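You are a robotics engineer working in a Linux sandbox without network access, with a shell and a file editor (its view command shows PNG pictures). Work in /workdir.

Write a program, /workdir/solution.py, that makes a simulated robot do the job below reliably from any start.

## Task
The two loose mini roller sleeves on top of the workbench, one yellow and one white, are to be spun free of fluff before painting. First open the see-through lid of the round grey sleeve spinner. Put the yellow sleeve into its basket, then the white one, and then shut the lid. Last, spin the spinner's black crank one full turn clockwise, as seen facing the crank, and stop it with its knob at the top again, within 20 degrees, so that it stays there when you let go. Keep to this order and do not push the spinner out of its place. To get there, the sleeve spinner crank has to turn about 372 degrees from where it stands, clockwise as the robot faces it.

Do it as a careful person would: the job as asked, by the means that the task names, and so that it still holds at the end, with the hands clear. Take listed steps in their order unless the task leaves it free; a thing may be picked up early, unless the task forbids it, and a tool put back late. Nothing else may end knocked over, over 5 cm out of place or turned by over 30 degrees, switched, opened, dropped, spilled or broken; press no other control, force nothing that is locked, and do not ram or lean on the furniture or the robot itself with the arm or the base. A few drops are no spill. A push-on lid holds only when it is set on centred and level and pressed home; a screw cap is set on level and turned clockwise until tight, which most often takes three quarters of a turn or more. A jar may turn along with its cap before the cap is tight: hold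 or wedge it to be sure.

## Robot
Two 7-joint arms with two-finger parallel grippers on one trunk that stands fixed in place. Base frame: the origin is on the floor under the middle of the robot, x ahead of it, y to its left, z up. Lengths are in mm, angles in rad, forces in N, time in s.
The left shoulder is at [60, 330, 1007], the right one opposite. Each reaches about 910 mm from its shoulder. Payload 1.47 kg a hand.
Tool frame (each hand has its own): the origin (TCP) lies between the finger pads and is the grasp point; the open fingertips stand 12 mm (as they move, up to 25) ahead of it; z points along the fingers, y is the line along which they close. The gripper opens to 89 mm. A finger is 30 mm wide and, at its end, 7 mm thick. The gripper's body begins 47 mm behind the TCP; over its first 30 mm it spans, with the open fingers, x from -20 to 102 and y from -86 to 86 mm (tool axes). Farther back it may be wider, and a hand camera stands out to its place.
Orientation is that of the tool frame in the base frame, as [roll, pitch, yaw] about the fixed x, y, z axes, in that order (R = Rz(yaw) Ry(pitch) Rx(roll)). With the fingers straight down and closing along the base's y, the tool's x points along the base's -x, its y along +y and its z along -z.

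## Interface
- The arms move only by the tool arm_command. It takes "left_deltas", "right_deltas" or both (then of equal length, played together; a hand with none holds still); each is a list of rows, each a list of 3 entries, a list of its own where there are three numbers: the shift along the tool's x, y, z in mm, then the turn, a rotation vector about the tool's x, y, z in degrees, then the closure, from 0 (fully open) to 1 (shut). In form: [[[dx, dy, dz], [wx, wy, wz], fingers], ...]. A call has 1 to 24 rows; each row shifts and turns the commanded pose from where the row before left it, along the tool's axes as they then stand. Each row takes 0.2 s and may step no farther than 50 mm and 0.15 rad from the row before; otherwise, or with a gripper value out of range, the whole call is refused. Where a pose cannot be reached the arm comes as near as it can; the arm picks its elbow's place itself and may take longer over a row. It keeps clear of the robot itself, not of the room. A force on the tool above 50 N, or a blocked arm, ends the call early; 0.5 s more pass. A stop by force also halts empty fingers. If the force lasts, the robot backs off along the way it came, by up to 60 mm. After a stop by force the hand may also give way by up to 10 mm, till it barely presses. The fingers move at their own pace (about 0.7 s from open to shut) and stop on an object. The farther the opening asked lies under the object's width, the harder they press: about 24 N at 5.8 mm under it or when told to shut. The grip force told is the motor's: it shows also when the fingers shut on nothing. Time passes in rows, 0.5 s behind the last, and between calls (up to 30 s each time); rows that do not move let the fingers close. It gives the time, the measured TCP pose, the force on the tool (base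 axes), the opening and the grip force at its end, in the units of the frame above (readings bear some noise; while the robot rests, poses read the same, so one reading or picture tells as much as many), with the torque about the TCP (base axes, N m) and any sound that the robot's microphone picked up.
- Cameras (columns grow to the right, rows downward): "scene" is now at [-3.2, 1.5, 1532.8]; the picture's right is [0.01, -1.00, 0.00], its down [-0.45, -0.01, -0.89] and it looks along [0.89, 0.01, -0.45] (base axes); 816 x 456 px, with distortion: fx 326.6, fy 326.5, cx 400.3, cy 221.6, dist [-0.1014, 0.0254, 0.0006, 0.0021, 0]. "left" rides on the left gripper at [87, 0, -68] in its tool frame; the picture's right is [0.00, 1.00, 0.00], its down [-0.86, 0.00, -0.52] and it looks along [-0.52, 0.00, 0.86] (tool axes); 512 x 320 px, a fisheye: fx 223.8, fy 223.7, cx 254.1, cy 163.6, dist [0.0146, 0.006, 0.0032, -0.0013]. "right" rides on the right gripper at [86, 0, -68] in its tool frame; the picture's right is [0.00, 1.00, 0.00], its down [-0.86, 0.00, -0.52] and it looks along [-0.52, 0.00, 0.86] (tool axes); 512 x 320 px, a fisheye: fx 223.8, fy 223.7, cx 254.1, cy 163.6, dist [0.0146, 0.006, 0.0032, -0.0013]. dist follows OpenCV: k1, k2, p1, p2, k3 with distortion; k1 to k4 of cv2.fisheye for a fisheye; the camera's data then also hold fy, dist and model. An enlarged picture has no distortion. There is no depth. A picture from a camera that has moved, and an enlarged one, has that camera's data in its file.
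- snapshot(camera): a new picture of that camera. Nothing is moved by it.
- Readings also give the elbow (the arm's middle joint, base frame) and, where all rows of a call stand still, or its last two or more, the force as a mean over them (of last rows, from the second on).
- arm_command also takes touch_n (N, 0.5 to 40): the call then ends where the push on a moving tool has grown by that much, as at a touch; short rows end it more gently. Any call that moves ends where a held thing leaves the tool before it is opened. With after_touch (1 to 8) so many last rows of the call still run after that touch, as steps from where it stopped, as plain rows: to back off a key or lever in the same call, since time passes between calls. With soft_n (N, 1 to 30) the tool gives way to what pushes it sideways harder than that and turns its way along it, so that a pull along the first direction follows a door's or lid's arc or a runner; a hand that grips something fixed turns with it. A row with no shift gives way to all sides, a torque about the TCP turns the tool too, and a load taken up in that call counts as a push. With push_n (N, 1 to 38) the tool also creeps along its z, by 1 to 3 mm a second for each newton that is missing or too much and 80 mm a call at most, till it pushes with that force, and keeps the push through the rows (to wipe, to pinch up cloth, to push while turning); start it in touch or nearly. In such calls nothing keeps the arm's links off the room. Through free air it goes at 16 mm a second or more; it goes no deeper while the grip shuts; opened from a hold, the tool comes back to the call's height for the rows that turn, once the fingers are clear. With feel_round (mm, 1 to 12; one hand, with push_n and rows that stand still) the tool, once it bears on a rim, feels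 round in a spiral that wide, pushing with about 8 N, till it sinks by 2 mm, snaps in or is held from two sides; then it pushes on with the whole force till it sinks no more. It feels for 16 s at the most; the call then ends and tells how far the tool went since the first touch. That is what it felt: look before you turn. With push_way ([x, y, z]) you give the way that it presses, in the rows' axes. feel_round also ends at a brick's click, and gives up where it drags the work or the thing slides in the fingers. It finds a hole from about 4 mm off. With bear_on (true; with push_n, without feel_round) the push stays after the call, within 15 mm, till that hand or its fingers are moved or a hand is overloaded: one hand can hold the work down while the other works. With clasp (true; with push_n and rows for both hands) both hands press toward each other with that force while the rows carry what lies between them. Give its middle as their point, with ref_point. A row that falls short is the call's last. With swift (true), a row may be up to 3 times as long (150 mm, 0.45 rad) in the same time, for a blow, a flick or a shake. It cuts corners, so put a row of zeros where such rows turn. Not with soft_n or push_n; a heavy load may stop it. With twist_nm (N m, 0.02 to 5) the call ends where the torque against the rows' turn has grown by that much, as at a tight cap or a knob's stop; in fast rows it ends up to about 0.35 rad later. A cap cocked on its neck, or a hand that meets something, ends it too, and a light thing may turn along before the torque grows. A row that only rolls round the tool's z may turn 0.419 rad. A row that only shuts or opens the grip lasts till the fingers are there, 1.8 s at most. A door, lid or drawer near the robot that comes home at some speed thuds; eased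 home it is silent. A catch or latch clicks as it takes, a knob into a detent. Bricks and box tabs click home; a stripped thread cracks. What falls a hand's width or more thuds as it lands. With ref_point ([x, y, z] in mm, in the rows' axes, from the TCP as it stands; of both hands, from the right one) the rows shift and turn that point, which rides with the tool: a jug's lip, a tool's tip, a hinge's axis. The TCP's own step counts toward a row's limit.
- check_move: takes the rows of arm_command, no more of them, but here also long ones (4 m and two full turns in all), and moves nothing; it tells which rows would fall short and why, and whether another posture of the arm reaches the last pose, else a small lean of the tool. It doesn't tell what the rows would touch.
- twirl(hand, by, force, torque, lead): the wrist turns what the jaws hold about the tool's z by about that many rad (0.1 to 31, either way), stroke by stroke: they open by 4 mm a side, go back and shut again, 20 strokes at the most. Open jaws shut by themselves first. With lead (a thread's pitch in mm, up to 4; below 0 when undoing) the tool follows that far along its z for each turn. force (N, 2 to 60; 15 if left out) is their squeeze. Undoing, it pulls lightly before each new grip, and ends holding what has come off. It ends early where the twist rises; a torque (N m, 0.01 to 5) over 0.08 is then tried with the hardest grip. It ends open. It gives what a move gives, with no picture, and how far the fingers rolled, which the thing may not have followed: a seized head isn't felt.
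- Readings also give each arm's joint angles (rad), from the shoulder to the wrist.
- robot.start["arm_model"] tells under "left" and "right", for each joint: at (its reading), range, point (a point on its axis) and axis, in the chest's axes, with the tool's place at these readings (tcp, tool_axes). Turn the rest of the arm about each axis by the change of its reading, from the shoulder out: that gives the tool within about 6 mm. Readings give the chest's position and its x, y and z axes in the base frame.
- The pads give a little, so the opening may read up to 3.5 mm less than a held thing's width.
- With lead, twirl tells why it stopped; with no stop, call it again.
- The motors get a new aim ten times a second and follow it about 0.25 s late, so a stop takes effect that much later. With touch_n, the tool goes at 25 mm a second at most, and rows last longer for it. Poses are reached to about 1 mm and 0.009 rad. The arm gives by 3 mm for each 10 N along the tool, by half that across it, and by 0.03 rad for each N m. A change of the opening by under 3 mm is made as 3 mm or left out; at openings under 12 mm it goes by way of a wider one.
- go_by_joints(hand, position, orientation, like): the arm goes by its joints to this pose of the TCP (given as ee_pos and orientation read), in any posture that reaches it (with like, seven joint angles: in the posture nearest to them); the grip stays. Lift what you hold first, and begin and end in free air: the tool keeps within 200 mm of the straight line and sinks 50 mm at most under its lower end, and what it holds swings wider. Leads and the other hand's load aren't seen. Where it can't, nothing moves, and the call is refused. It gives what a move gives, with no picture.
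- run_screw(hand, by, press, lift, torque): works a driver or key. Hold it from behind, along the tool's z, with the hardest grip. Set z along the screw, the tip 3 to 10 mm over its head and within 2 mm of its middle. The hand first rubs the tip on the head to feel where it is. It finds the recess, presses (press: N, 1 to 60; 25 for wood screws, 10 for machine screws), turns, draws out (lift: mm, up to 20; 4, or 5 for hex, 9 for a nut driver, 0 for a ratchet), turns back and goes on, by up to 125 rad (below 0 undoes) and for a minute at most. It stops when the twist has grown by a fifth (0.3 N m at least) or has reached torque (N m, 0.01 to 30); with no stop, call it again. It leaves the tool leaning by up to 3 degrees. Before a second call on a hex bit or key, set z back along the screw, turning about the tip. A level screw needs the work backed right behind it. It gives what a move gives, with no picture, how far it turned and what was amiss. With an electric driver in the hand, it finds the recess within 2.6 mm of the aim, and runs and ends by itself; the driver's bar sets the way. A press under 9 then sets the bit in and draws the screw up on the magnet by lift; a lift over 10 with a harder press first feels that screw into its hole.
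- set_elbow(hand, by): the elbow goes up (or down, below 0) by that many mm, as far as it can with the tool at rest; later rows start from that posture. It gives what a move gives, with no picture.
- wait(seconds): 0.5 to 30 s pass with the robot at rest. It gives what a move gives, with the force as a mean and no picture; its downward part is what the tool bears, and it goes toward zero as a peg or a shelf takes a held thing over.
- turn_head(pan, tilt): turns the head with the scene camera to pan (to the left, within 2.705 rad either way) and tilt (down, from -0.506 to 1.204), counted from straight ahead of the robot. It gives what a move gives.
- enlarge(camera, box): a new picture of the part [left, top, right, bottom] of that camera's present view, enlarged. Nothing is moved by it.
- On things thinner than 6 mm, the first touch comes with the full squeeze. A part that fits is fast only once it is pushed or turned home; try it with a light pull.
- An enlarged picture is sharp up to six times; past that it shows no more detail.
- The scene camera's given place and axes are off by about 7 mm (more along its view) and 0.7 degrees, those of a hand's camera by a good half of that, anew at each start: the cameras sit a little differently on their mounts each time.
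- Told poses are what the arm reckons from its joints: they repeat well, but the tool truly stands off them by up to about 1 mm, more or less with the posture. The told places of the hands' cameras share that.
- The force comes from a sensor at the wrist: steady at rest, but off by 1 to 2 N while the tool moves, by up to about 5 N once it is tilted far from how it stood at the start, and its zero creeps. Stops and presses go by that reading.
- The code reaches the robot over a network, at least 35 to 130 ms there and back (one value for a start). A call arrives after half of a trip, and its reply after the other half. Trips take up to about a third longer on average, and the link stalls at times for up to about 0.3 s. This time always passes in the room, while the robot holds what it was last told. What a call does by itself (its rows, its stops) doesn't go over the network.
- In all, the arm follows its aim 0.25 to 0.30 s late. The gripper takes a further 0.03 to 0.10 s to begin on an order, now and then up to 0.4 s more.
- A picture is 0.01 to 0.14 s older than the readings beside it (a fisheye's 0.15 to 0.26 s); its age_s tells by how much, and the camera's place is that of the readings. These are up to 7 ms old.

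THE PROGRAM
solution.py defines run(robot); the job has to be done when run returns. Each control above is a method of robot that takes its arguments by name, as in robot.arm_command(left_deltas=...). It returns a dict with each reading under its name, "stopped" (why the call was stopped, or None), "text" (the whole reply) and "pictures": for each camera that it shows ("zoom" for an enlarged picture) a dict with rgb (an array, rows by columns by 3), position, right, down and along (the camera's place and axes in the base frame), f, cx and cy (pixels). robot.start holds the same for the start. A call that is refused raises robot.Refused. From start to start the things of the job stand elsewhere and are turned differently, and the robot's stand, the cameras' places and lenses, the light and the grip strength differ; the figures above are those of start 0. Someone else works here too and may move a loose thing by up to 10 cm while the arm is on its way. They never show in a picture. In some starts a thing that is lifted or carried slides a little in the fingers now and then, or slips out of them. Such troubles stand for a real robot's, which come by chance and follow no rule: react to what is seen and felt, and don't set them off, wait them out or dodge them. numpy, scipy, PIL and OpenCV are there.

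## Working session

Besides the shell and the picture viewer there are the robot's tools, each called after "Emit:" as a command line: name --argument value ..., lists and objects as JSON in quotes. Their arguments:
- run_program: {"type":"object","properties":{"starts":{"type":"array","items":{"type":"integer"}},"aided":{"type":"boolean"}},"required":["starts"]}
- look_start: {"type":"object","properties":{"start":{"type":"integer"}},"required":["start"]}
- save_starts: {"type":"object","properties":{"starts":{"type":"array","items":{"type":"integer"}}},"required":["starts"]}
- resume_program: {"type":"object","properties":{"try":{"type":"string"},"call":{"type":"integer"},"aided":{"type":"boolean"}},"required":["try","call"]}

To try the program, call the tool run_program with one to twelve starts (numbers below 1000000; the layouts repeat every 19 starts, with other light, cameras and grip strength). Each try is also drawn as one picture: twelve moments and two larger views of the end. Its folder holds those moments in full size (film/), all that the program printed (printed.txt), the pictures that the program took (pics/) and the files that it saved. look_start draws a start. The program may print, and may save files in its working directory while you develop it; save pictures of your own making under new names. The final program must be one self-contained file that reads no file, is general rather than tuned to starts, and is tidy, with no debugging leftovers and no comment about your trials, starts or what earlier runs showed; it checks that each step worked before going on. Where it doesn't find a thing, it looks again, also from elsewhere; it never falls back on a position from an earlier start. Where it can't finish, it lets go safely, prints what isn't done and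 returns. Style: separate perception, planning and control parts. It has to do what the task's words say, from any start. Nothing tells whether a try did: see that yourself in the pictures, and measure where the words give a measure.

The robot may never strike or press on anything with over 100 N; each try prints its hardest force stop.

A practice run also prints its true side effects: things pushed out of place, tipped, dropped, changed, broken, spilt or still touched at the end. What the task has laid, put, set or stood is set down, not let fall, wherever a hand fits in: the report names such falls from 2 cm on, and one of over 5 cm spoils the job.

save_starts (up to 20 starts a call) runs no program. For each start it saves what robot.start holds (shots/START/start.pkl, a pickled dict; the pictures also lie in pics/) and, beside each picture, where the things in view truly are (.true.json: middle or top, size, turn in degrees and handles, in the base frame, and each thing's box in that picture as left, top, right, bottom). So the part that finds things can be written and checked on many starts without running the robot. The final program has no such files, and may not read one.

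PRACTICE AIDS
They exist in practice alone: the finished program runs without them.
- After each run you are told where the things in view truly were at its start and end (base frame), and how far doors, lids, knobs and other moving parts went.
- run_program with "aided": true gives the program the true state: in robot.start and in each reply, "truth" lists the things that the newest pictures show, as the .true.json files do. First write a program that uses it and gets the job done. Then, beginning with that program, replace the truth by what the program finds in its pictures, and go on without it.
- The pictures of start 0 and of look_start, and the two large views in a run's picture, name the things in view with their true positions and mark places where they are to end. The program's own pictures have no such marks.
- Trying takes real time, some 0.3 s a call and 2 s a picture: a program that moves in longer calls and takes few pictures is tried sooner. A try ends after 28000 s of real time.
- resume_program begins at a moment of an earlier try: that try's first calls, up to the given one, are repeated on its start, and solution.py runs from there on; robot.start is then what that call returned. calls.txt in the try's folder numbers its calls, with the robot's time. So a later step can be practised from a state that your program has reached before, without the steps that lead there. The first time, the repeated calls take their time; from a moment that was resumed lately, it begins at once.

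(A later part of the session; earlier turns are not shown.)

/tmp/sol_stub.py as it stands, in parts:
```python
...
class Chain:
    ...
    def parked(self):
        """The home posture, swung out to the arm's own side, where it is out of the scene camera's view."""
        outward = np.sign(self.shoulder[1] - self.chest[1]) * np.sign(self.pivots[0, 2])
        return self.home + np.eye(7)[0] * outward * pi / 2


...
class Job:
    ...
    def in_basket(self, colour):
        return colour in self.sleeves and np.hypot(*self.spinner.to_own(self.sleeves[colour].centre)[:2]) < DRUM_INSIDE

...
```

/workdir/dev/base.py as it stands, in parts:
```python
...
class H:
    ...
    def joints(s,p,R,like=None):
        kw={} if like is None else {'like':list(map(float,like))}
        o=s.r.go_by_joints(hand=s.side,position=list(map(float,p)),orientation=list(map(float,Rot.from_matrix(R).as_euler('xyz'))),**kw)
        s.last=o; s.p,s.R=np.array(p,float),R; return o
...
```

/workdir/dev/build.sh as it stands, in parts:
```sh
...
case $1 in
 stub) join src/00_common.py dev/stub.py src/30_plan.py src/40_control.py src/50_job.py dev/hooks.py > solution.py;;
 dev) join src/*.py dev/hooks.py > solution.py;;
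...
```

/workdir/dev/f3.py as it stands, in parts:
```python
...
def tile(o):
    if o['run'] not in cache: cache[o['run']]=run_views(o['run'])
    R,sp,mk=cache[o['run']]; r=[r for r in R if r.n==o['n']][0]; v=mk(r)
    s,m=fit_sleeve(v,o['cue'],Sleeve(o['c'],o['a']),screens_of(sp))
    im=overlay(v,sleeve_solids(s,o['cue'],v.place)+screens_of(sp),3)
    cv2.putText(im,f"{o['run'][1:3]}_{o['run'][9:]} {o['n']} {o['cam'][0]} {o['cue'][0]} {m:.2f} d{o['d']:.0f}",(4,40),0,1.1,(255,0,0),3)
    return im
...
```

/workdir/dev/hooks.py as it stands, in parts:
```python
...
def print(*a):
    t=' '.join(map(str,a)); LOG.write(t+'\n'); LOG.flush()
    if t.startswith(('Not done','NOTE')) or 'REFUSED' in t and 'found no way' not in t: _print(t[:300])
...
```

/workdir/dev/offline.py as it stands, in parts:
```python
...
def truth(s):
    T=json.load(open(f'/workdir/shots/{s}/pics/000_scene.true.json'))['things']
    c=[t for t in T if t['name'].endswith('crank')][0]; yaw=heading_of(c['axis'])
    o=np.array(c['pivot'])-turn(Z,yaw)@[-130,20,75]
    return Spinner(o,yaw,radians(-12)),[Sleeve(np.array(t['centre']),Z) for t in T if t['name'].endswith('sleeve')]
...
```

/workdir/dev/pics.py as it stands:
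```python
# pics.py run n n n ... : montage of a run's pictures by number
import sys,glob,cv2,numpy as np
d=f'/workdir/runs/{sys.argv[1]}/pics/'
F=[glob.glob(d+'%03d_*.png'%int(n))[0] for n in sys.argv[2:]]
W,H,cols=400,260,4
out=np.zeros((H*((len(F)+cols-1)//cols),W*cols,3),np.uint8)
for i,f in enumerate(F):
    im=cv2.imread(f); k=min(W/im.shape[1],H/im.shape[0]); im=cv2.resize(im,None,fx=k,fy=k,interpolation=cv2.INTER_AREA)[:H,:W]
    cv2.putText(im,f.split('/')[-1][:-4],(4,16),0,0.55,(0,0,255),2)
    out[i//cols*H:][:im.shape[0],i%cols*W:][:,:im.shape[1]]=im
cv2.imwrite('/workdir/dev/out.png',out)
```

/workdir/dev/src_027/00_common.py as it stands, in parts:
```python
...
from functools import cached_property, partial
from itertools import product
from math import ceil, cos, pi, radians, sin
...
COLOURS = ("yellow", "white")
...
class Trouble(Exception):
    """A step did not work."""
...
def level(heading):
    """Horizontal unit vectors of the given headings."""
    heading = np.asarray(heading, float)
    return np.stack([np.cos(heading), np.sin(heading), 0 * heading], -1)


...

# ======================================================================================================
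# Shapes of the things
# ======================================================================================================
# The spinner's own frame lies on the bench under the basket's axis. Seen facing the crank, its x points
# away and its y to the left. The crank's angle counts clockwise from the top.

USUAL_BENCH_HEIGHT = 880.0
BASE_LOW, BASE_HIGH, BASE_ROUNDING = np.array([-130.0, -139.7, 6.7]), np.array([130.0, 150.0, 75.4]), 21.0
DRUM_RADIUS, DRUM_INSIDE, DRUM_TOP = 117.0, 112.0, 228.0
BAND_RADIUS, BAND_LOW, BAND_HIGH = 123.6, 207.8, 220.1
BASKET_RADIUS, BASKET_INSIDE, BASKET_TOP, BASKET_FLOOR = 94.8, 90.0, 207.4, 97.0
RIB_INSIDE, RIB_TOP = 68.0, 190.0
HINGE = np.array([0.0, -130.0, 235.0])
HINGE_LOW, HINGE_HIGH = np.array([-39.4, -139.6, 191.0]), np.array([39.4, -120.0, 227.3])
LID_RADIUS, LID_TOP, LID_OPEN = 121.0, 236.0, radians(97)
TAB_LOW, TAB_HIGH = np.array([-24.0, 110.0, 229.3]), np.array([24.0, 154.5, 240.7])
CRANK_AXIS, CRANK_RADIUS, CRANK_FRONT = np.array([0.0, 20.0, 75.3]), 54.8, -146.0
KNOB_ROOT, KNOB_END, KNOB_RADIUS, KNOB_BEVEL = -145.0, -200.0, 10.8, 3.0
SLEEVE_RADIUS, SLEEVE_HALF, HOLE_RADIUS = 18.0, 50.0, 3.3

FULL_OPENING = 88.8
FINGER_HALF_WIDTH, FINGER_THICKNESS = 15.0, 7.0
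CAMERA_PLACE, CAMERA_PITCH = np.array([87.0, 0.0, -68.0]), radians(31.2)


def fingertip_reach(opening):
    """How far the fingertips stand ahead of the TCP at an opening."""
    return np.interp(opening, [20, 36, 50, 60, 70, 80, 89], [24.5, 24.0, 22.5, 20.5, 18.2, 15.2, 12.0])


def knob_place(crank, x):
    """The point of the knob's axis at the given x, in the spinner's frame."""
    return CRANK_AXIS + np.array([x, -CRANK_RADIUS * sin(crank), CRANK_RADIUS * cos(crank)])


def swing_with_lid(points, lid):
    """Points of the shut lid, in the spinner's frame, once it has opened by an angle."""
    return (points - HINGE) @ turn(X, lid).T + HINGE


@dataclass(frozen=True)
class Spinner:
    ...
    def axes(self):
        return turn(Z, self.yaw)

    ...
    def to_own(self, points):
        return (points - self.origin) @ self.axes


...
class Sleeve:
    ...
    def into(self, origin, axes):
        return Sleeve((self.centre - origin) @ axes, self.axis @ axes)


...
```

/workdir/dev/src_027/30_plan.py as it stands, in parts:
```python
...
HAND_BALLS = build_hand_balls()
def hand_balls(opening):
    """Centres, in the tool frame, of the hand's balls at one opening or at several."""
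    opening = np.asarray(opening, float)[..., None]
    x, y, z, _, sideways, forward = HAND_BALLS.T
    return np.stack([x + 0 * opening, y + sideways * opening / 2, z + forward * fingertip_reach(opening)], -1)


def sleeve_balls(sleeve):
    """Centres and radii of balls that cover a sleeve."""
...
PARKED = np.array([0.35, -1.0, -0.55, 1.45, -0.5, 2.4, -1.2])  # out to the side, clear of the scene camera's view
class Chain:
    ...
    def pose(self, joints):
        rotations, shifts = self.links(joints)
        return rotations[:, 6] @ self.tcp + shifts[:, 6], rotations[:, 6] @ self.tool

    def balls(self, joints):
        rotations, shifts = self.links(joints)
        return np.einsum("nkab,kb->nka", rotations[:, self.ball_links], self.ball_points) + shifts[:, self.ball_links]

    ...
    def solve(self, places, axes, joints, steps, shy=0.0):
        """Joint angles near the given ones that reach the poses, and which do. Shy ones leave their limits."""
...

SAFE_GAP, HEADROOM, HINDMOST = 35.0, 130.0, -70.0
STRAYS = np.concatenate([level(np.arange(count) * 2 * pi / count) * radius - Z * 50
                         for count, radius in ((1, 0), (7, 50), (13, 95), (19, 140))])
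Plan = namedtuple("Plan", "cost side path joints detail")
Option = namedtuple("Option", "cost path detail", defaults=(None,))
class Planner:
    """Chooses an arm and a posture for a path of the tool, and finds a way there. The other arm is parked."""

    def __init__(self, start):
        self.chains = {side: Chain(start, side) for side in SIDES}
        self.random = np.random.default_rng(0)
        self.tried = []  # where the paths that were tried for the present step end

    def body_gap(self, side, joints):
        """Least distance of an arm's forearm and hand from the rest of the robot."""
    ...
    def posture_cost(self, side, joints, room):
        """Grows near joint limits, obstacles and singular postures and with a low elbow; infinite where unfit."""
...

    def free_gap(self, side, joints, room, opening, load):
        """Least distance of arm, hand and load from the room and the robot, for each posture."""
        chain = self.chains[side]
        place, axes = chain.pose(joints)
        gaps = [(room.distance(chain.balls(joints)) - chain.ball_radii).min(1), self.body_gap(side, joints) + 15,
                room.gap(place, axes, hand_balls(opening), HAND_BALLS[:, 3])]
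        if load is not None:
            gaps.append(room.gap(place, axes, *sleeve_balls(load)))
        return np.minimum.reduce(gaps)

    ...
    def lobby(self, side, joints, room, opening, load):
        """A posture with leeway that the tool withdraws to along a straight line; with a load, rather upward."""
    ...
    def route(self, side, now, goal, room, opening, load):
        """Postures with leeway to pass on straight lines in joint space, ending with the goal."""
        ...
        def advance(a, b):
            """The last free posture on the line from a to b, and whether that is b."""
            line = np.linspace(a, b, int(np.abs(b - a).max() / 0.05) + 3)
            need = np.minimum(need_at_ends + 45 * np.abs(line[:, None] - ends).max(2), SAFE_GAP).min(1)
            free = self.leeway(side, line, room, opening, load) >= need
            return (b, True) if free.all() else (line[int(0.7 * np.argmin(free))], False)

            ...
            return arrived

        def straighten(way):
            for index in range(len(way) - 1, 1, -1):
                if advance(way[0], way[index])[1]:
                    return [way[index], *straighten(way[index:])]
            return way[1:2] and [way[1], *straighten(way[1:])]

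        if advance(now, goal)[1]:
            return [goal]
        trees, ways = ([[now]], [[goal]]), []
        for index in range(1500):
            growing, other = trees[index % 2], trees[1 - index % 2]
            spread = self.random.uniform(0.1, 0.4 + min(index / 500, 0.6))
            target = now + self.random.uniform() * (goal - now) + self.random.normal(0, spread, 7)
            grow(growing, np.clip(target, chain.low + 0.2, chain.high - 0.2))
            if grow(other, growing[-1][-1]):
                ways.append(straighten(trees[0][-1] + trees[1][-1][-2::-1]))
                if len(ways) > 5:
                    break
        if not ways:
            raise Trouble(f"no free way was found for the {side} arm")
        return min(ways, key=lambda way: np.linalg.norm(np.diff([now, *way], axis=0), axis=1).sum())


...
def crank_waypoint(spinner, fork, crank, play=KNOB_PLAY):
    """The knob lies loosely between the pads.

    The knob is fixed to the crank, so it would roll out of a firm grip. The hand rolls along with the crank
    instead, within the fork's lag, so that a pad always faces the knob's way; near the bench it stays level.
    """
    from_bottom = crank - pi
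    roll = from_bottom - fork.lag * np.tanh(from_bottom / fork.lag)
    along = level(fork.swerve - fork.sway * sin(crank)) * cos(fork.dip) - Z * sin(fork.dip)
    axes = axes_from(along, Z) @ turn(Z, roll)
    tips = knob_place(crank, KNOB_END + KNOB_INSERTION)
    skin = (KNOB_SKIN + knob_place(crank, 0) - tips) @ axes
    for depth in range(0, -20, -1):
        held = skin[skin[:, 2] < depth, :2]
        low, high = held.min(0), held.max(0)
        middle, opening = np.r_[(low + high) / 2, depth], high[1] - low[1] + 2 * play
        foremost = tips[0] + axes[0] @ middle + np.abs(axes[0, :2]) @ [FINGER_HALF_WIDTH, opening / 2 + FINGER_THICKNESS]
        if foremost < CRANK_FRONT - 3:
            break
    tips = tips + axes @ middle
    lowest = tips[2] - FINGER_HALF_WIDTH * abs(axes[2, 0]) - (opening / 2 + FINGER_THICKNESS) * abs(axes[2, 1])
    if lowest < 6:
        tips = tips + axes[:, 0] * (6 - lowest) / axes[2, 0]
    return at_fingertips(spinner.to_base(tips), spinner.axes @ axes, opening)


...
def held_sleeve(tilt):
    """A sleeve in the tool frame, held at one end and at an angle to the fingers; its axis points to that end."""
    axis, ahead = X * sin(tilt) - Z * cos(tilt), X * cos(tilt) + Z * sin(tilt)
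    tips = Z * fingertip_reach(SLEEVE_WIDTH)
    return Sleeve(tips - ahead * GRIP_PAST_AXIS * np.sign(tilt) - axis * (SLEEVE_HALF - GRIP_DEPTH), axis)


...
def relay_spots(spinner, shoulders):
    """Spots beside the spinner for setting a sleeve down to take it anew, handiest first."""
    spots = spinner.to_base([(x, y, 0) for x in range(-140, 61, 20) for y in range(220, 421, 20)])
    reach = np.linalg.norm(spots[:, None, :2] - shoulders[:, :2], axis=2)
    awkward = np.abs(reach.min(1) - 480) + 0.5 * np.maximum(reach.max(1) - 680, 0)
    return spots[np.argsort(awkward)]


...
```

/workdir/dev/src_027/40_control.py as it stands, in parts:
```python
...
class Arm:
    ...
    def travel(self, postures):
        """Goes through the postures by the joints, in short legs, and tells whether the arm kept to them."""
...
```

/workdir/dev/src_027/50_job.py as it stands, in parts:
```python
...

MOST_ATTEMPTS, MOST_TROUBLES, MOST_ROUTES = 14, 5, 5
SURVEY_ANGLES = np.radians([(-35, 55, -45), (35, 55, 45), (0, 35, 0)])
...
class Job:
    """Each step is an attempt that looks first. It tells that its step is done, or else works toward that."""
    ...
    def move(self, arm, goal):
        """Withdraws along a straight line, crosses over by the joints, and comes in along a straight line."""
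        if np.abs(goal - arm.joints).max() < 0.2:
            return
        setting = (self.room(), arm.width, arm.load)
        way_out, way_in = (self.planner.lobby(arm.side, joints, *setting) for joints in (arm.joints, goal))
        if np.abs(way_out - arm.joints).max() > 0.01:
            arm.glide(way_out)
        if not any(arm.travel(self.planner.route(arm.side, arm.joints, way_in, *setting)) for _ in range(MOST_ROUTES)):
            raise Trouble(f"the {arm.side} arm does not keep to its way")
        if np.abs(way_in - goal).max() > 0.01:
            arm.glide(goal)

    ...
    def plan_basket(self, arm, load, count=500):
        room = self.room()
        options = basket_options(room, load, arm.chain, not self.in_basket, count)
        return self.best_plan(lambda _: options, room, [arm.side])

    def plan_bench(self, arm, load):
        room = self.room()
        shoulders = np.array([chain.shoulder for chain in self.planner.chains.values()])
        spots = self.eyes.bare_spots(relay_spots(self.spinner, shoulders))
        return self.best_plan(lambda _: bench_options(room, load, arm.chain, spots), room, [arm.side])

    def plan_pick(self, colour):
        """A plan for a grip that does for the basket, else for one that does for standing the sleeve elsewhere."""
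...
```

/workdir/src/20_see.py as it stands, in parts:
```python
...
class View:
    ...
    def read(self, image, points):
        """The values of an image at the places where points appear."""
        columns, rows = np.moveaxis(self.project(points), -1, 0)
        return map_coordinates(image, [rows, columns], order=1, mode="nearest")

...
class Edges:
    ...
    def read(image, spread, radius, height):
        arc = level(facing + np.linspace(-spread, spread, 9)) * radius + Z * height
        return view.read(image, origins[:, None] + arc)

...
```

View /workdir/dev/out.png

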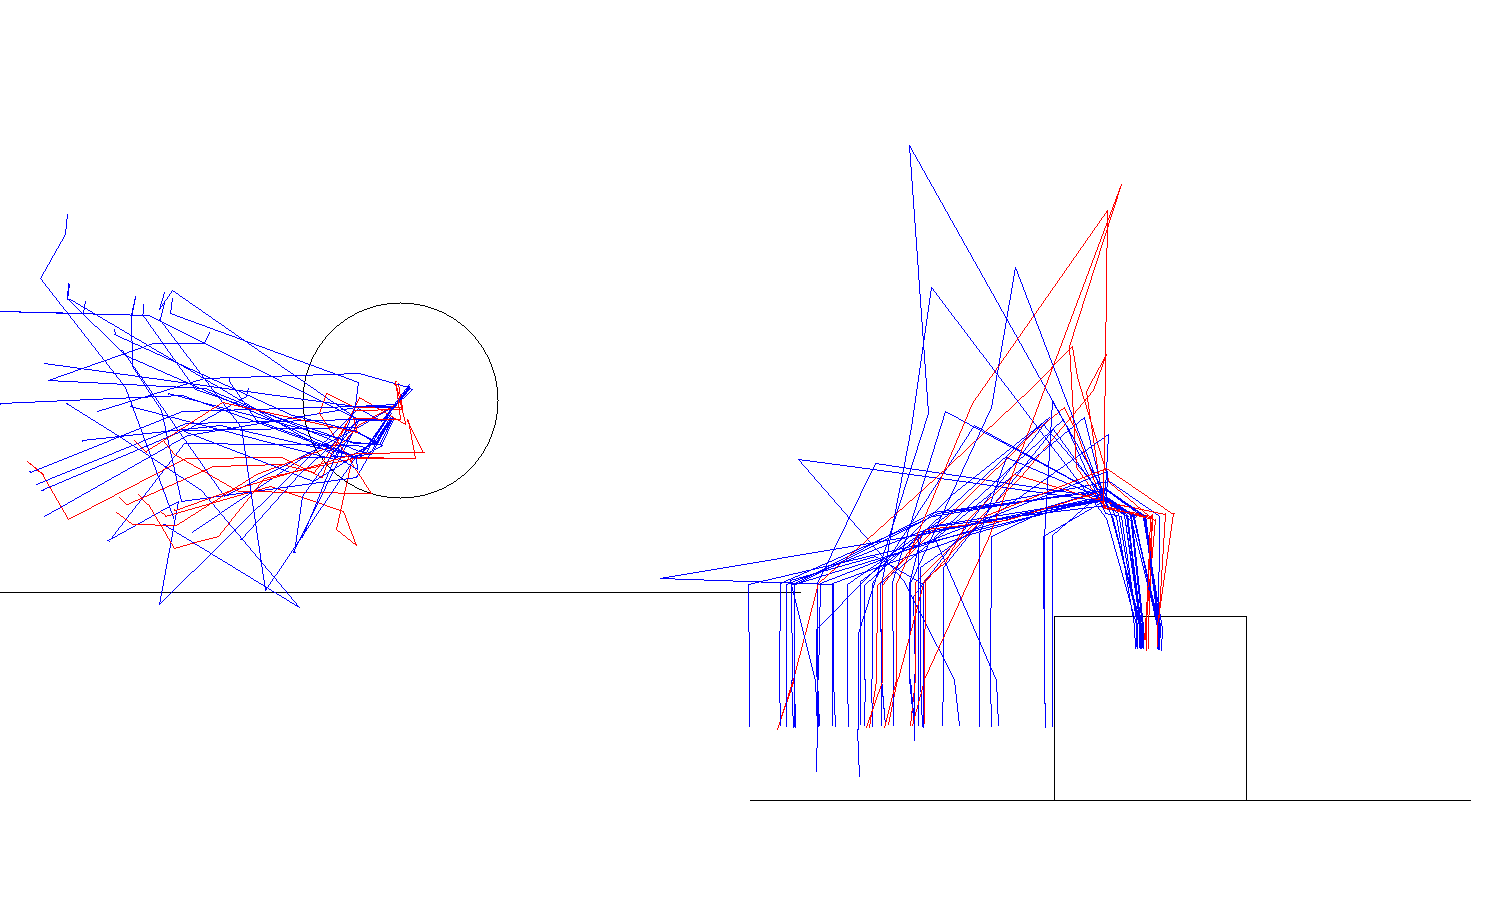

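```bash
cd /workdir; cat dev/mc.py | head -80; echo; echo -----; cat dev/offline.py | head -60
```

```text
exec(open('/workdir/dev/offline.py').read().split("if __name__")[0])
for s in range(19):
    sp,sl=truth(s)
    T=json.load(open(f'/workdir/shots/{s}/pics/000_scene.true.json'))['things']
    print(s,sp.origin.round(),[ (sp.to_own(x.centre)[:2].round().tolist(), round(float(box_distance(sp.to_own(x.centre),BASE_LOW,BASE_HIGH)))) for x in sl])

-----
import sys,time,json,pickle
exec(open('/workdir/src/00_common.py').read()); exec(open('/workdir/src/30_plan.py').read())
np.set_printoptions(precision=2,suppress=True,linewidth=170)
def truth(s):
    T=json.load(open(f'/workdir/shots/{s}/pics/000_scene.true.json'))['things']
    c=[t for t in T if t['name'].endswith('crank')][0]; yaw=heading_of(c['axis'])
    o=np.array(c['pivot'])-turn(Z,yaw)@[-130,20,75]
    return Spinner(o,yaw,radians(-12)),[Sleeve(np.array(t['centre']),Z) for t in T if t['name'].endswith('sleeve')]
if __name__=='__main__':
  for s in map(int,sys.argv[1:]):
    st=pickle.load(open(f'/workdir/shots/{s}/start.pkl','rb')); P=Planner(st); sp,sl=truth(s); room=Room(sp,tuple(sl)); print('==',s,sp.origin)
    for side in SIDES:
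        ch=P.chains[side]; now=PARKED
        t=time.time(); p=P.choose(side,lid_options(room,LID_OPEN),replace(room,with_lid=False),now)
        print(side,'lid',p and (round(p.cost,2),np.degrees(p.detail).round(),p.joints[0],p.joints[-1]),round(time.time()-t,1))
        for b,e in ((-12,360),(-12,180),(180,360)):
            t=time.time(); p=P.choose(side,crank_options(Room(sp),radians(b),radians(e)),Room(sp),now)
            print(side,'crank',b,e,p and (round(p.cost,2),np.degrees(p.detail).round(),p.joints[0],p.joints[-1]),round(time.time()-t,1))
```

```bash
cd /workdir; cat > dev/k2.py <<'E'
# the carry of each sleeve in each layout, planned offline:  k2.py make | k2.py SRC
import sys,time,json,pickle,glob,types
src='/workdir/src' if len(sys.argv)<3 else sys.argv[2]
for f in sorted(glob.glob(src+'/*.py')): exec(compile(open(f).read(),f,'exec'))
np.set_printoptions(precision=2,suppress=True,linewidth=170)
from multiprocessing import Pool
exec('def truth'+open('/workdir/dev/offline.py').read().split('def truth')[1].split('if __name__')[0])
def job_of(s):
    st=pickle.load(open(f'/workdir/shots/{s}/start.pkl','rb')); J=Job(types.SimpleNamespace(start=st)); sp,sl=truth(s)
    J.spinner=replace(sp,lid=radians(96)); J.on_bench=dict(zip(COLOURS,sl)); J.eyes.bare_spots=lambda s:s
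    for a in J.arms.values(): a.joints=PARKED
    return J
def make(s):
    J=job_of(s); out=[]
    for c in COLOURS:
        for _ in range(3):
            J.planner.tried.clear()
            for a in J.arms.values(): a.joints=PARKED
            p=J.plan_pick(c); arm=J.arms[p.side]; arm.joints=p.joints[-1]; load=held_sleeve(p.detail.tilt); del J.on_bench[c]
            q=J.plan_basket(arm,load); relay=q is None; q=q or J.plan_bench(arm,load)
            out.append((s,c,p.side,relay,p.joints[-1],q.joints[0],J.room(),load))
            sl=Sleeve(q.detail.foot+Z*50,Z)
            if not relay: J.in_basket[c]=sl.into(J.spinner.origin,J.spinner.axes); break
            J.on_bench[c]=sl
    return out
def carry(case):
    s,c,side,relay,a,b,room,load=case; P=job_of(s).planner; t=time.process_time(); setting=(room,30.,load)
    o,i=(P.lobby(side,j,*setting) for j in (a,b)); way=[a,o,*P.route(side,o,i,*setting),b]
    Q=np.concatenate([np.linspace(u,v,8) for u,v in zip(way,way[1:])]); T=room.spinner.to_own(P.chains[side].pose(Q)[0])
    return f"{s:2d} {c:6s} {side:5s} {'relay' if relay else '     '} vias {len(way)-4} x0 {T[0,0]:4.0f} minx {T[:,0].min():4.0f} maxz {T[:,2].max():4.0f} len {np.linalg.norm(np.diff(T,axis=0),axis=1).sum():5.0f} dq {np.abs(b-a).round(1)} cpu {time.process_time()-t:.1f}",T
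if sys.argv[1]=='make':
    with Pool(2) as p: pickle.dump(sum(p.map(make,range(19),1),[]),open('/workdir/dev/carries.pkl','wb'))
else:
    with Pool(2) as p: out=p.map(carry,pickle.load(open('/workdir/dev/carries.pkl','rb')),1)
    for l,T in out:
        if T[:,2].max()>480 or T[:,0].min()<min(-150,T[0,0]-20) or 'relay' in l: print(l)
    print(len(out),'mean len',np.mean([np.linalg.norm(np.diff(T,axis=0),axis=1).sum() for _,T in out]),'mean maxz',np.mean([T[:,2].max() for _,T in out]))
E
export OMP_NUM_THREADS=1 OPENBLAS_NUM_THREADS=1; sed -i 's/for x in range(-140, 61, 20) for y in range(220, 421, 20)/for x in range(-100, 61, 20) for y in range(220, 421, 20)/' src/30_plan.py; time python3 dev/k2.py make; python3 dev/k2.py run
```

```text
 0 white  left        vias 1 x0   21 minx -134 maxz  570 len   839 dq [0.6 0.1 0.1 0.6 0.2 0.4 0.3] cpu 0.6
 1 yellow left        vias 1 x0  111 minx  -45 maxz  563 len   743 dq [0.3 0.1 0.1 0.2 0.1 0.1 0.1] cpu 0.6
 5 yellow right       vias 0 x0 -133 minx -133 maxz  541 len   755 dq [2.6 0.8 1.6 0.4 0.7 0.7 0.4] cpu 0.4
 5 white  left        vias 1 x0   69 minx -143 maxz  597 len   854 dq [0.5 0.2 0.1 0.1 0.2 0.  0.2] cpu 0.5
 6 yellow left        vias 1 x0  109 minx -115 maxz  628 len   919 dq [0.4 0.1 0.  0.3 0.  0.2 0. ] cpu 0.5
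 6 white  left        vias 1 x0   -6 minx -165 maxz  574 len   788 dq [0.4 0.2 0.1 0.7 0.1 0.4 0.3] cpu 0.6
10 yellow right       vias 0 x0  -70 minx -190 maxz  575 len   876 dq [2.5 1.2 1.5 0.2 1.2 0.1 1.1] cpu 0.3
10 white  right       vias 1 x0 -134 minx -159 maxz  507 len   703 dq [0.3 0.2 1.6 0.3 1.  0.8 0.6] cpu 0.6
11 white  left        vias 1 x0  105 minx -134 maxz  594 len   858 dq [0.5 0.3 0.  0.2 0.2 0.2 0.2] cpu 0.6
12 yellow left        vias 1 x0  106 minx -104 maxz  614 len   913 dq [0.5 0.  0.  0.4 0.1 0.1 0.1] cpu 0.6
14 yellow right       vias 1 x0  -69 minx -101 maxz  547 len   743 dq [2.5 0.9 1.6 0.2 0.7 0.6 0.4] cpu 0.7
14 white  left  relay vias 0 x0  203 minx -110 maxz  410 len   701 dq [1.4 1.6 0.8 1.  1.8 0.4 1.2] cpu 0.5
14 white  right       vias 1 x0 -104 minx -185 maxz  414 len   587 dq [1.1 0.1 2.1 0.5 0.8 0.1 0.6] cpu 0.7
15 white  left        vias 1 x0  100 minx -144 maxz  606 len   860 dq [0.3 0.3 0.2 0.1 0.2 0.1 0.2] cpu 0.6
16 white  left        vias 1 x0   81 minx -140 maxz  582 len   833 dq [0.6 0.1 0.  0.3 0.2 0.3 0.3] cpu 0.5
17 white  left        vias 1 x0   60 minx -148 maxz  580 len   821 dq [0.4 0.1 0.1 0.4 0.2 0.3 0.3] cpu 0.6
39 mean len 654.2703770055801 mean maxz 457.5348588482023
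real	1m43.680s
user	3m12.158s
sys	0m0.425s
```

```bash
cd /workdir; python3 - <<'E'
p='src/30_plan.py'; s=open(p).read()
s=s.replace('''        if advance(now, goal)[1]:
            return [goal]
        trees, ways''','''        def length(way):
            """The turns of the joints count, and so does the way of the tool, the more so with a load."""
            line = np.concatenate([np.linspace(a, b, 5) for a, b in zip(way, way[1:])])
            turns, shifts = (np.linalg.norm(np.diff(p, axis=0), axis=1).sum() for p in (line, chain.pose(line)[0]))
            return turns + shifts / (600 if load is None else 150)

        def tighten(way):
            for index in self.random.integers(1, len(way) - 1, 80 * (len(way) - 2)):
                before, via, after = way[index - 1:index + 2]
                pull = self.random.uniform(0, 0.5) * (before + self.random.uniform() * (after - before) - via)
                nearer = np.clip(via + pull + self.random.normal(0, 0.03, 7), chain.low + 0.2, chain.high - 0.2)
                if (length([before, nearer, after]) < length([before, via, after])
                        and advance(before, nearer)[1] and advance(nearer, after)[1]):
                    way[index] = nearer
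            return way

        if advance(now, goal)[1]:
            return [goal]
        trees, ways''')
s=s.replace('''ways.append(straighten(trees[0][-1] + trees[1][-1][-2::-1]))''','''ways.append([now, *straighten(trees[0][-1] + trees[1][-1][-2::-1])])''')
s=s.replace('''        return min(ways, key=lambda way: np.linalg.norm(np.diff([now, *way], axis=0), axis=1).sum())''','''        return tighten(min(ways, key=length))[1:]''')
s=s.replace('''        foremost = tips[0] + axes[0] @ middle + np.abs(axes[0, :2]) @ [FINGER_HALF_WIDTH, opening / 2 + FINGER_THICKNESS]
        if foremost < CRANK_FRONT - 3:''','''        corner = np.abs(axes[0, :2]) @ [FINGER_HALF_WIDTH, opening / 2 + FINGER_THICKNESS]
        if tips[0] + axes[0] @ middle + corner < CRANK_FRONT - 3:''')
open(p,'w').write(s)
E
export OMP_NUM_THREADS=1 OPENBLAS_NUM_THREADS=1; python3 dev/k2.py run
```

```text
 5 yellow right       vias 0 x0 -133 minx -133 maxz  541 len   755 dq [2.6 0.8 1.6 0.4 0.7 0.7 0.4] cpu 0.5
10 yellow right       vias 0 x0  -70 minx -190 maxz  575 len   876 dq [2.5 1.2 1.5 0.2 1.2 0.1 1.1] cpu 0.3
14 yellow right       vias 1 x0  -69 minx -107 maxz  487 len   675 dq [2.5 0.9 1.6 0.2 0.7 0.6 0.4] cpu 0.9
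14 white  left  relay vias 0 x0  203 minx -110 maxz  410 len   701 dq [1.4 1.6 0.8 1.  1.8 0.4 1.2] cpu 0.5
14 white  right       vias 1 x0 -104 minx -159 maxz  414 len   531 dq [1.1 0.1 2.1 0.5 0.8 0.1 0.6] cpu 1.0
39 mean len 537.9250937553913 mean maxz 391.20993741174794
```

```bash
cd /workdir; python3 - <<'E'
p='src/30_plan.py'; s=open(p).read()
a=s.index("    def free_gap(self, side, joints, room, opening, load):"); b=s.index("# ======================================================================================================\n# Planning: paths of the tool")
new='''
# ======================================================================================================
# Planning: ways through free air
# ======================================================================================================

SAFE_GAP, HEADROOM, HINDMOST = 35.0, 130.0, -70.0
STRAYS = np.concatenate([level(np.arange(count) * 2 * pi / count) * radius - Z * 50
                         for count, radius in ((1, 0), (7, 50), (13, 95), (19, 140))])


class Passage:
    """Finds the way of an arm from one posture to another, with its fingers and its load as they are."""

    def __init__(self, planner, side, room, opening, load):
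        self.planner, self.side, self.room, self.opening, self.load = planner, side, room, opening, load
        self.chain, self.random = planner.chains[side], planner.random

    def gap(self, joints, headroom=0.0):
        """Least distance of arm, hand and load from the room and the robot, for each posture."""
        room, (place, axes) = replace(self.room, headroom=headroom), self.chain.pose(joints)
        gaps = [(room.distance(self.chain.balls(joints)) - self.chain.ball_radii).min(1),
                self.planner.body_gap(self.side, joints) + 15,
                room.gap(place, axes, hand_balls(self.opening), HAND_BALLS[:, 3])]
        if self.load:
            gaps.append(room.gap(place, axes, *sleeve_balls(self.load)))
        return np.minimum.reduce(gaps)

    def leeway(self, joints):
        """The gap that is left, high over the bench, if a move by the joints strays as far as it may."""
        place = self.chain.pose(joints)[0]
        return np.minimum.reduce([self.gap(joints, HEADROOM), self.room.distance(place[:, None] + STRAYS).min(1),
                                  place[:, 0] - HINDMOST])

    def lobby(self, joints):
        """A posture with leeway that the tool withdraws to along a straight line; with a load, rather upward."""
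        place, axes = self.chain.pose(joints)
        ways = np.array([Z] + [level(heading) * cos(rise) + Z * sin(rise)
                               for heading, rise in product(np.arange(12) * pi / 6, (0.2, 0.6, 1.1))])
        first_gap, best = self.gap(joints)[0], (np.inf, joints)
        joints = np.tile(joints, (len(ways), 1))
        for distance in range(0, 450, 20):
            joints, fit = self.chain.solve(place + ways * distance, axes, joints, 6)
            fit &= self.gap(joints) > min(first_gap - 6 + distance / 12, SAFE_GAP)
            if not fit.any():
                break
            ways, joints = ways[fit], joints[fit]
            cost = (distance / 250 + bool(self.load) * distance * np.hypot(*ways.T[:2]) / 150
                    + np.minimum(self.planner.posture_cost(self.side, joints, self.room), 10) / 3
                    + np.maximum(SAFE_GAP + 10 - self.leeway(joints), 0) / 12)
            best = min(best, (cost.min(), joints[cost.argmin()]), key=lambda pair: pair[0])
        return best[1]

    def route(self, now, goal):
        """Postures with leeway to pass on straight lines in joint space, ending with the goal."""
        ends = np.array([now, goal])
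        need_at_ends = self.leeway(ends) - 8

        def advance(a, b):
            """The last free posture on the line from a to b, and whether that is b."""
            line = np.linspace(a, b, int(np.abs(b - a).max() / 0.05) + 3)
            need = np.minimum(need_at_ends + 45 * np.abs(line[:, None] - ends).max(2), SAFE_GAP).min(1)
            free = self.leeway(line) >= need
            return (b, True) if free.all() else (line[int(0.7 * np.argmin(free))], False)

        if advance(now, goal)[1]:
            return [goal]
        ways = [self.straightened(way, advance) for way in islice(self.explore(now, goal, advance), 6)]
        if not ways:
            raise Trouble(f"no free way was found for the {self.side} arm")
        return self.tightened(min(ways, key=self.length), advance)[1:]

    def explore(self, now, goal, advance):
        """Grows a random tree from either end, and yields the ways along which the two meet."""
        def grow(tree, target):
            branch = min(tree, key=lambda way: np.linalg.norm(way[-1] - target))
            end, arrived = advance(branch[-1], target)
            tree.append(branch + [end])
            return arrived

        trees = ([[now]], [[goal]])
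        for index in range(1500):
            growing, other = trees[index % 2], trees[1 - index % 2]
            spread = self.random.uniform(0.1, 0.4 + min(index / 500, 0.6))
            grow(growing, self.somewhere_between(now, goal, spread))
            if grow(other, growing[-1][-1]):
                yield trees[0][-1] + trees[1][-1][-2::-1]

    def somewhere_between(self, a, b, spread):
        joints = a + self.random.uniform() * (b - a) + self.random.normal(0, spread, 7)
        return np.clip(joints, self.chain.low + 0.2, self.chain.high - 0.2)

    def length(self, way):
        """The turns of the joints count, and so does the way of the tool, the more so with a load."""
        line = np.concatenate([np.linspace(a, b, 5) for a, b in zip(way, way[1:])])
        turns, shifts = (np.linalg.norm(np.diff(p, axis=0), axis=1).sum() for p in (line, self.chain.pose(line)[0]))
        return turns + shifts / (150 if self.load else 600)

    def straightened(self, way, advance):
        """The way without the postures that can be left out."""
        if len(way) < 3:
            return way
        farthest = next((index for index in range(len(way) - 1, 1, -1) if advance(way[0], way[index])[1]), 1)
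        return [way[0], *self.straightened(way[farthest:], advance)]

    def tightened(self, way, advance):
        """The way with its bends drawn in as far as they stay free."""
        for index in [*range(1, len(way) - 1)] * 80:
            before, bend, after = way[index - 1:index + 2]
            nearer = bend + self.random.uniform(0, 0.5) * (self.somewhere_between(before, after, 0.1) - bend)
            if (self.length([before, nearer, after]) < self.length([before, bend, after])
                    and advance(before, nearer)[1] and advance(nearer, after)[1]):
                way[index] = nearer
        return way


'''
s=s[:a]+new+s[b:]
s=s.replace('''SAFE_GAP, HEADROOM, HINDMOST = 35.0, 130.0, -70.0
STRAYS = np.concatenate([level(np.arange(count) * 2 * pi / count) * radius - Z * 50
                         for count, radius in ((1, 0), (7, 50), (13, 95), (19, 140))])
Plan =''','Plan =')
s=s.replace('"""Chooses an arm and a posture for a path of the tool, and finds a way there. The other arm is parked."""','"""Chooses the posture of an arm for a path of its tool. The other arm is taken to be parked."""')
open(p,'w').write(s)
p='src/00_common.py'; s=open(p).read()
s=s.replace("from itertools import product","from itertools import islice, product"); open(p,'w').write(s)
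p='src/50_job.py'; s=open(p).read()
s=s.replace('''        setting = (self.room(), arm.width, arm.load)
        way_out, way_in = (self.planner.lobby(arm.side, joints, *setting) for joints in (arm.joints, goal))
''','''        passage = Passage(self.planner, arm.side, self.room(), arm.width, arm.load)
        way_out, way_in = passage.lobby(arm.joints), passage.lobby(goal)
''')
s=s.replace("arm.travel(self.planner.route(arm.side, arm.joints, way_in, *setting))","arm.travel(passage.route(arm.joints, way_in))")
s=s.replace("MOST_ATTEMPTS, MOST_TROUBLES, MOST_ROUTES = 14, 5, 5","MOST_ATTEMPTS, MOST_TROUBLES, MOST_ROUTES = 20, 6, 5")
open(p,'w').write(s)
p='dev/k2.py'; s=open(p).read()
s=s.replace("o,i=(P.lobby(side,j,*setting) for j in (a,b)); way=[a,o,*P.route(side,o,i,*setting),b]","W=Passage(P,side,*setting); o,i=W.lobby(a),W.lobby(b); way=[a,o,*W.route(o,i),b]"); open(p,'w').write(s)
E
export OMP_NUM_THREADS=1 OPENBLAS_NUM_THREADS=1; python3 dev/k2.py run; for r in 39 42; do ls runs/027_start$r/pics | grep -E "_(scene|left|right).png" | sed 's/.png//' | tr '\n' ' '; echo; done
```

```text
 5 yellow right       vias 0 x0 -133 minx -133 maxz  541 len   755 dq [2.6 0.8 1.6 0.4 0.7 0.7 0.4] cpu 0.4
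10 yellow right       vias 0 x0  -70 minx -190 maxz  575 len   876 dq [2.5 1.2 1.5 0.2 1.2 0.1 1.1] cpu 0.3
14 yellow right       vias 1 x0  -69 minx  -97 maxz  524 len   713 dq [2.5 0.9 1.6 0.2 0.7 0.6 0.4] cpu 0.8
14 white  left  relay vias 0 x0  203 minx -110 maxz  410 len   701 dq [1.4 1.6 0.8 1.  1.8 0.4 1.2] cpu 0.5
14 white  right       vias 1 x0 -104 minx -159 maxz  414 len   532 dq [1.1 0.1 2.1 0.5 0.8 0.1 0.6] cpu 0.9
39 mean len 538.7120285445247 mean maxz 391.94492356927327
000_left 000_right 000_scene 008_scene 012_scene 021_left 028_left 035_left 047_right 054_right 061_right 070_scene 080_right 098_scene 103_scene 115_left 119_left 124_left 138_left 147_left 154_scene 163_left 167_left 172_left 185_scene 198_right 205_right 216_right 221_right 225_right 241_right 255_scene 263_left 274_left 278_left 282_left 296_left 304_left 311_scene 319_right 335_scene 338_scene 345_right 361_scene 369_left 385_scene 
000_left 000_right 000_scene 008_scene 012_scene 023_left 030_left 038_left 050_right 056_right 064_right 072_scene 084_right 101_scene 106_scene 117_left 122_left 126_left 141_scene 155_right 173_left 183_left 187_left 191_left 207_left 215_left 223_scene 231_left 236_left 240_left 253_left 261_left 268_scene 276_right 293_scene 296_scene 305_right 323_scene 331_left 346_scene 
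```

```bash
cd /workdir; python3 dev/pics.py 027_start39 154 163 167 172 185 198 205 255; cp dev/out.png dev/a.png; python3 dev/pics.py 027_start42 106 117 122 126 141 155 173 215; python3 -c "
import cv2,numpy as np
cv2.imwrite('/workdir/dev/out.png',np.vstack([cv2.imread('/workdir/dev/a.png'),cv2.imread('/workdir/dev/out.png')]))"
```

```text
(no output)
```

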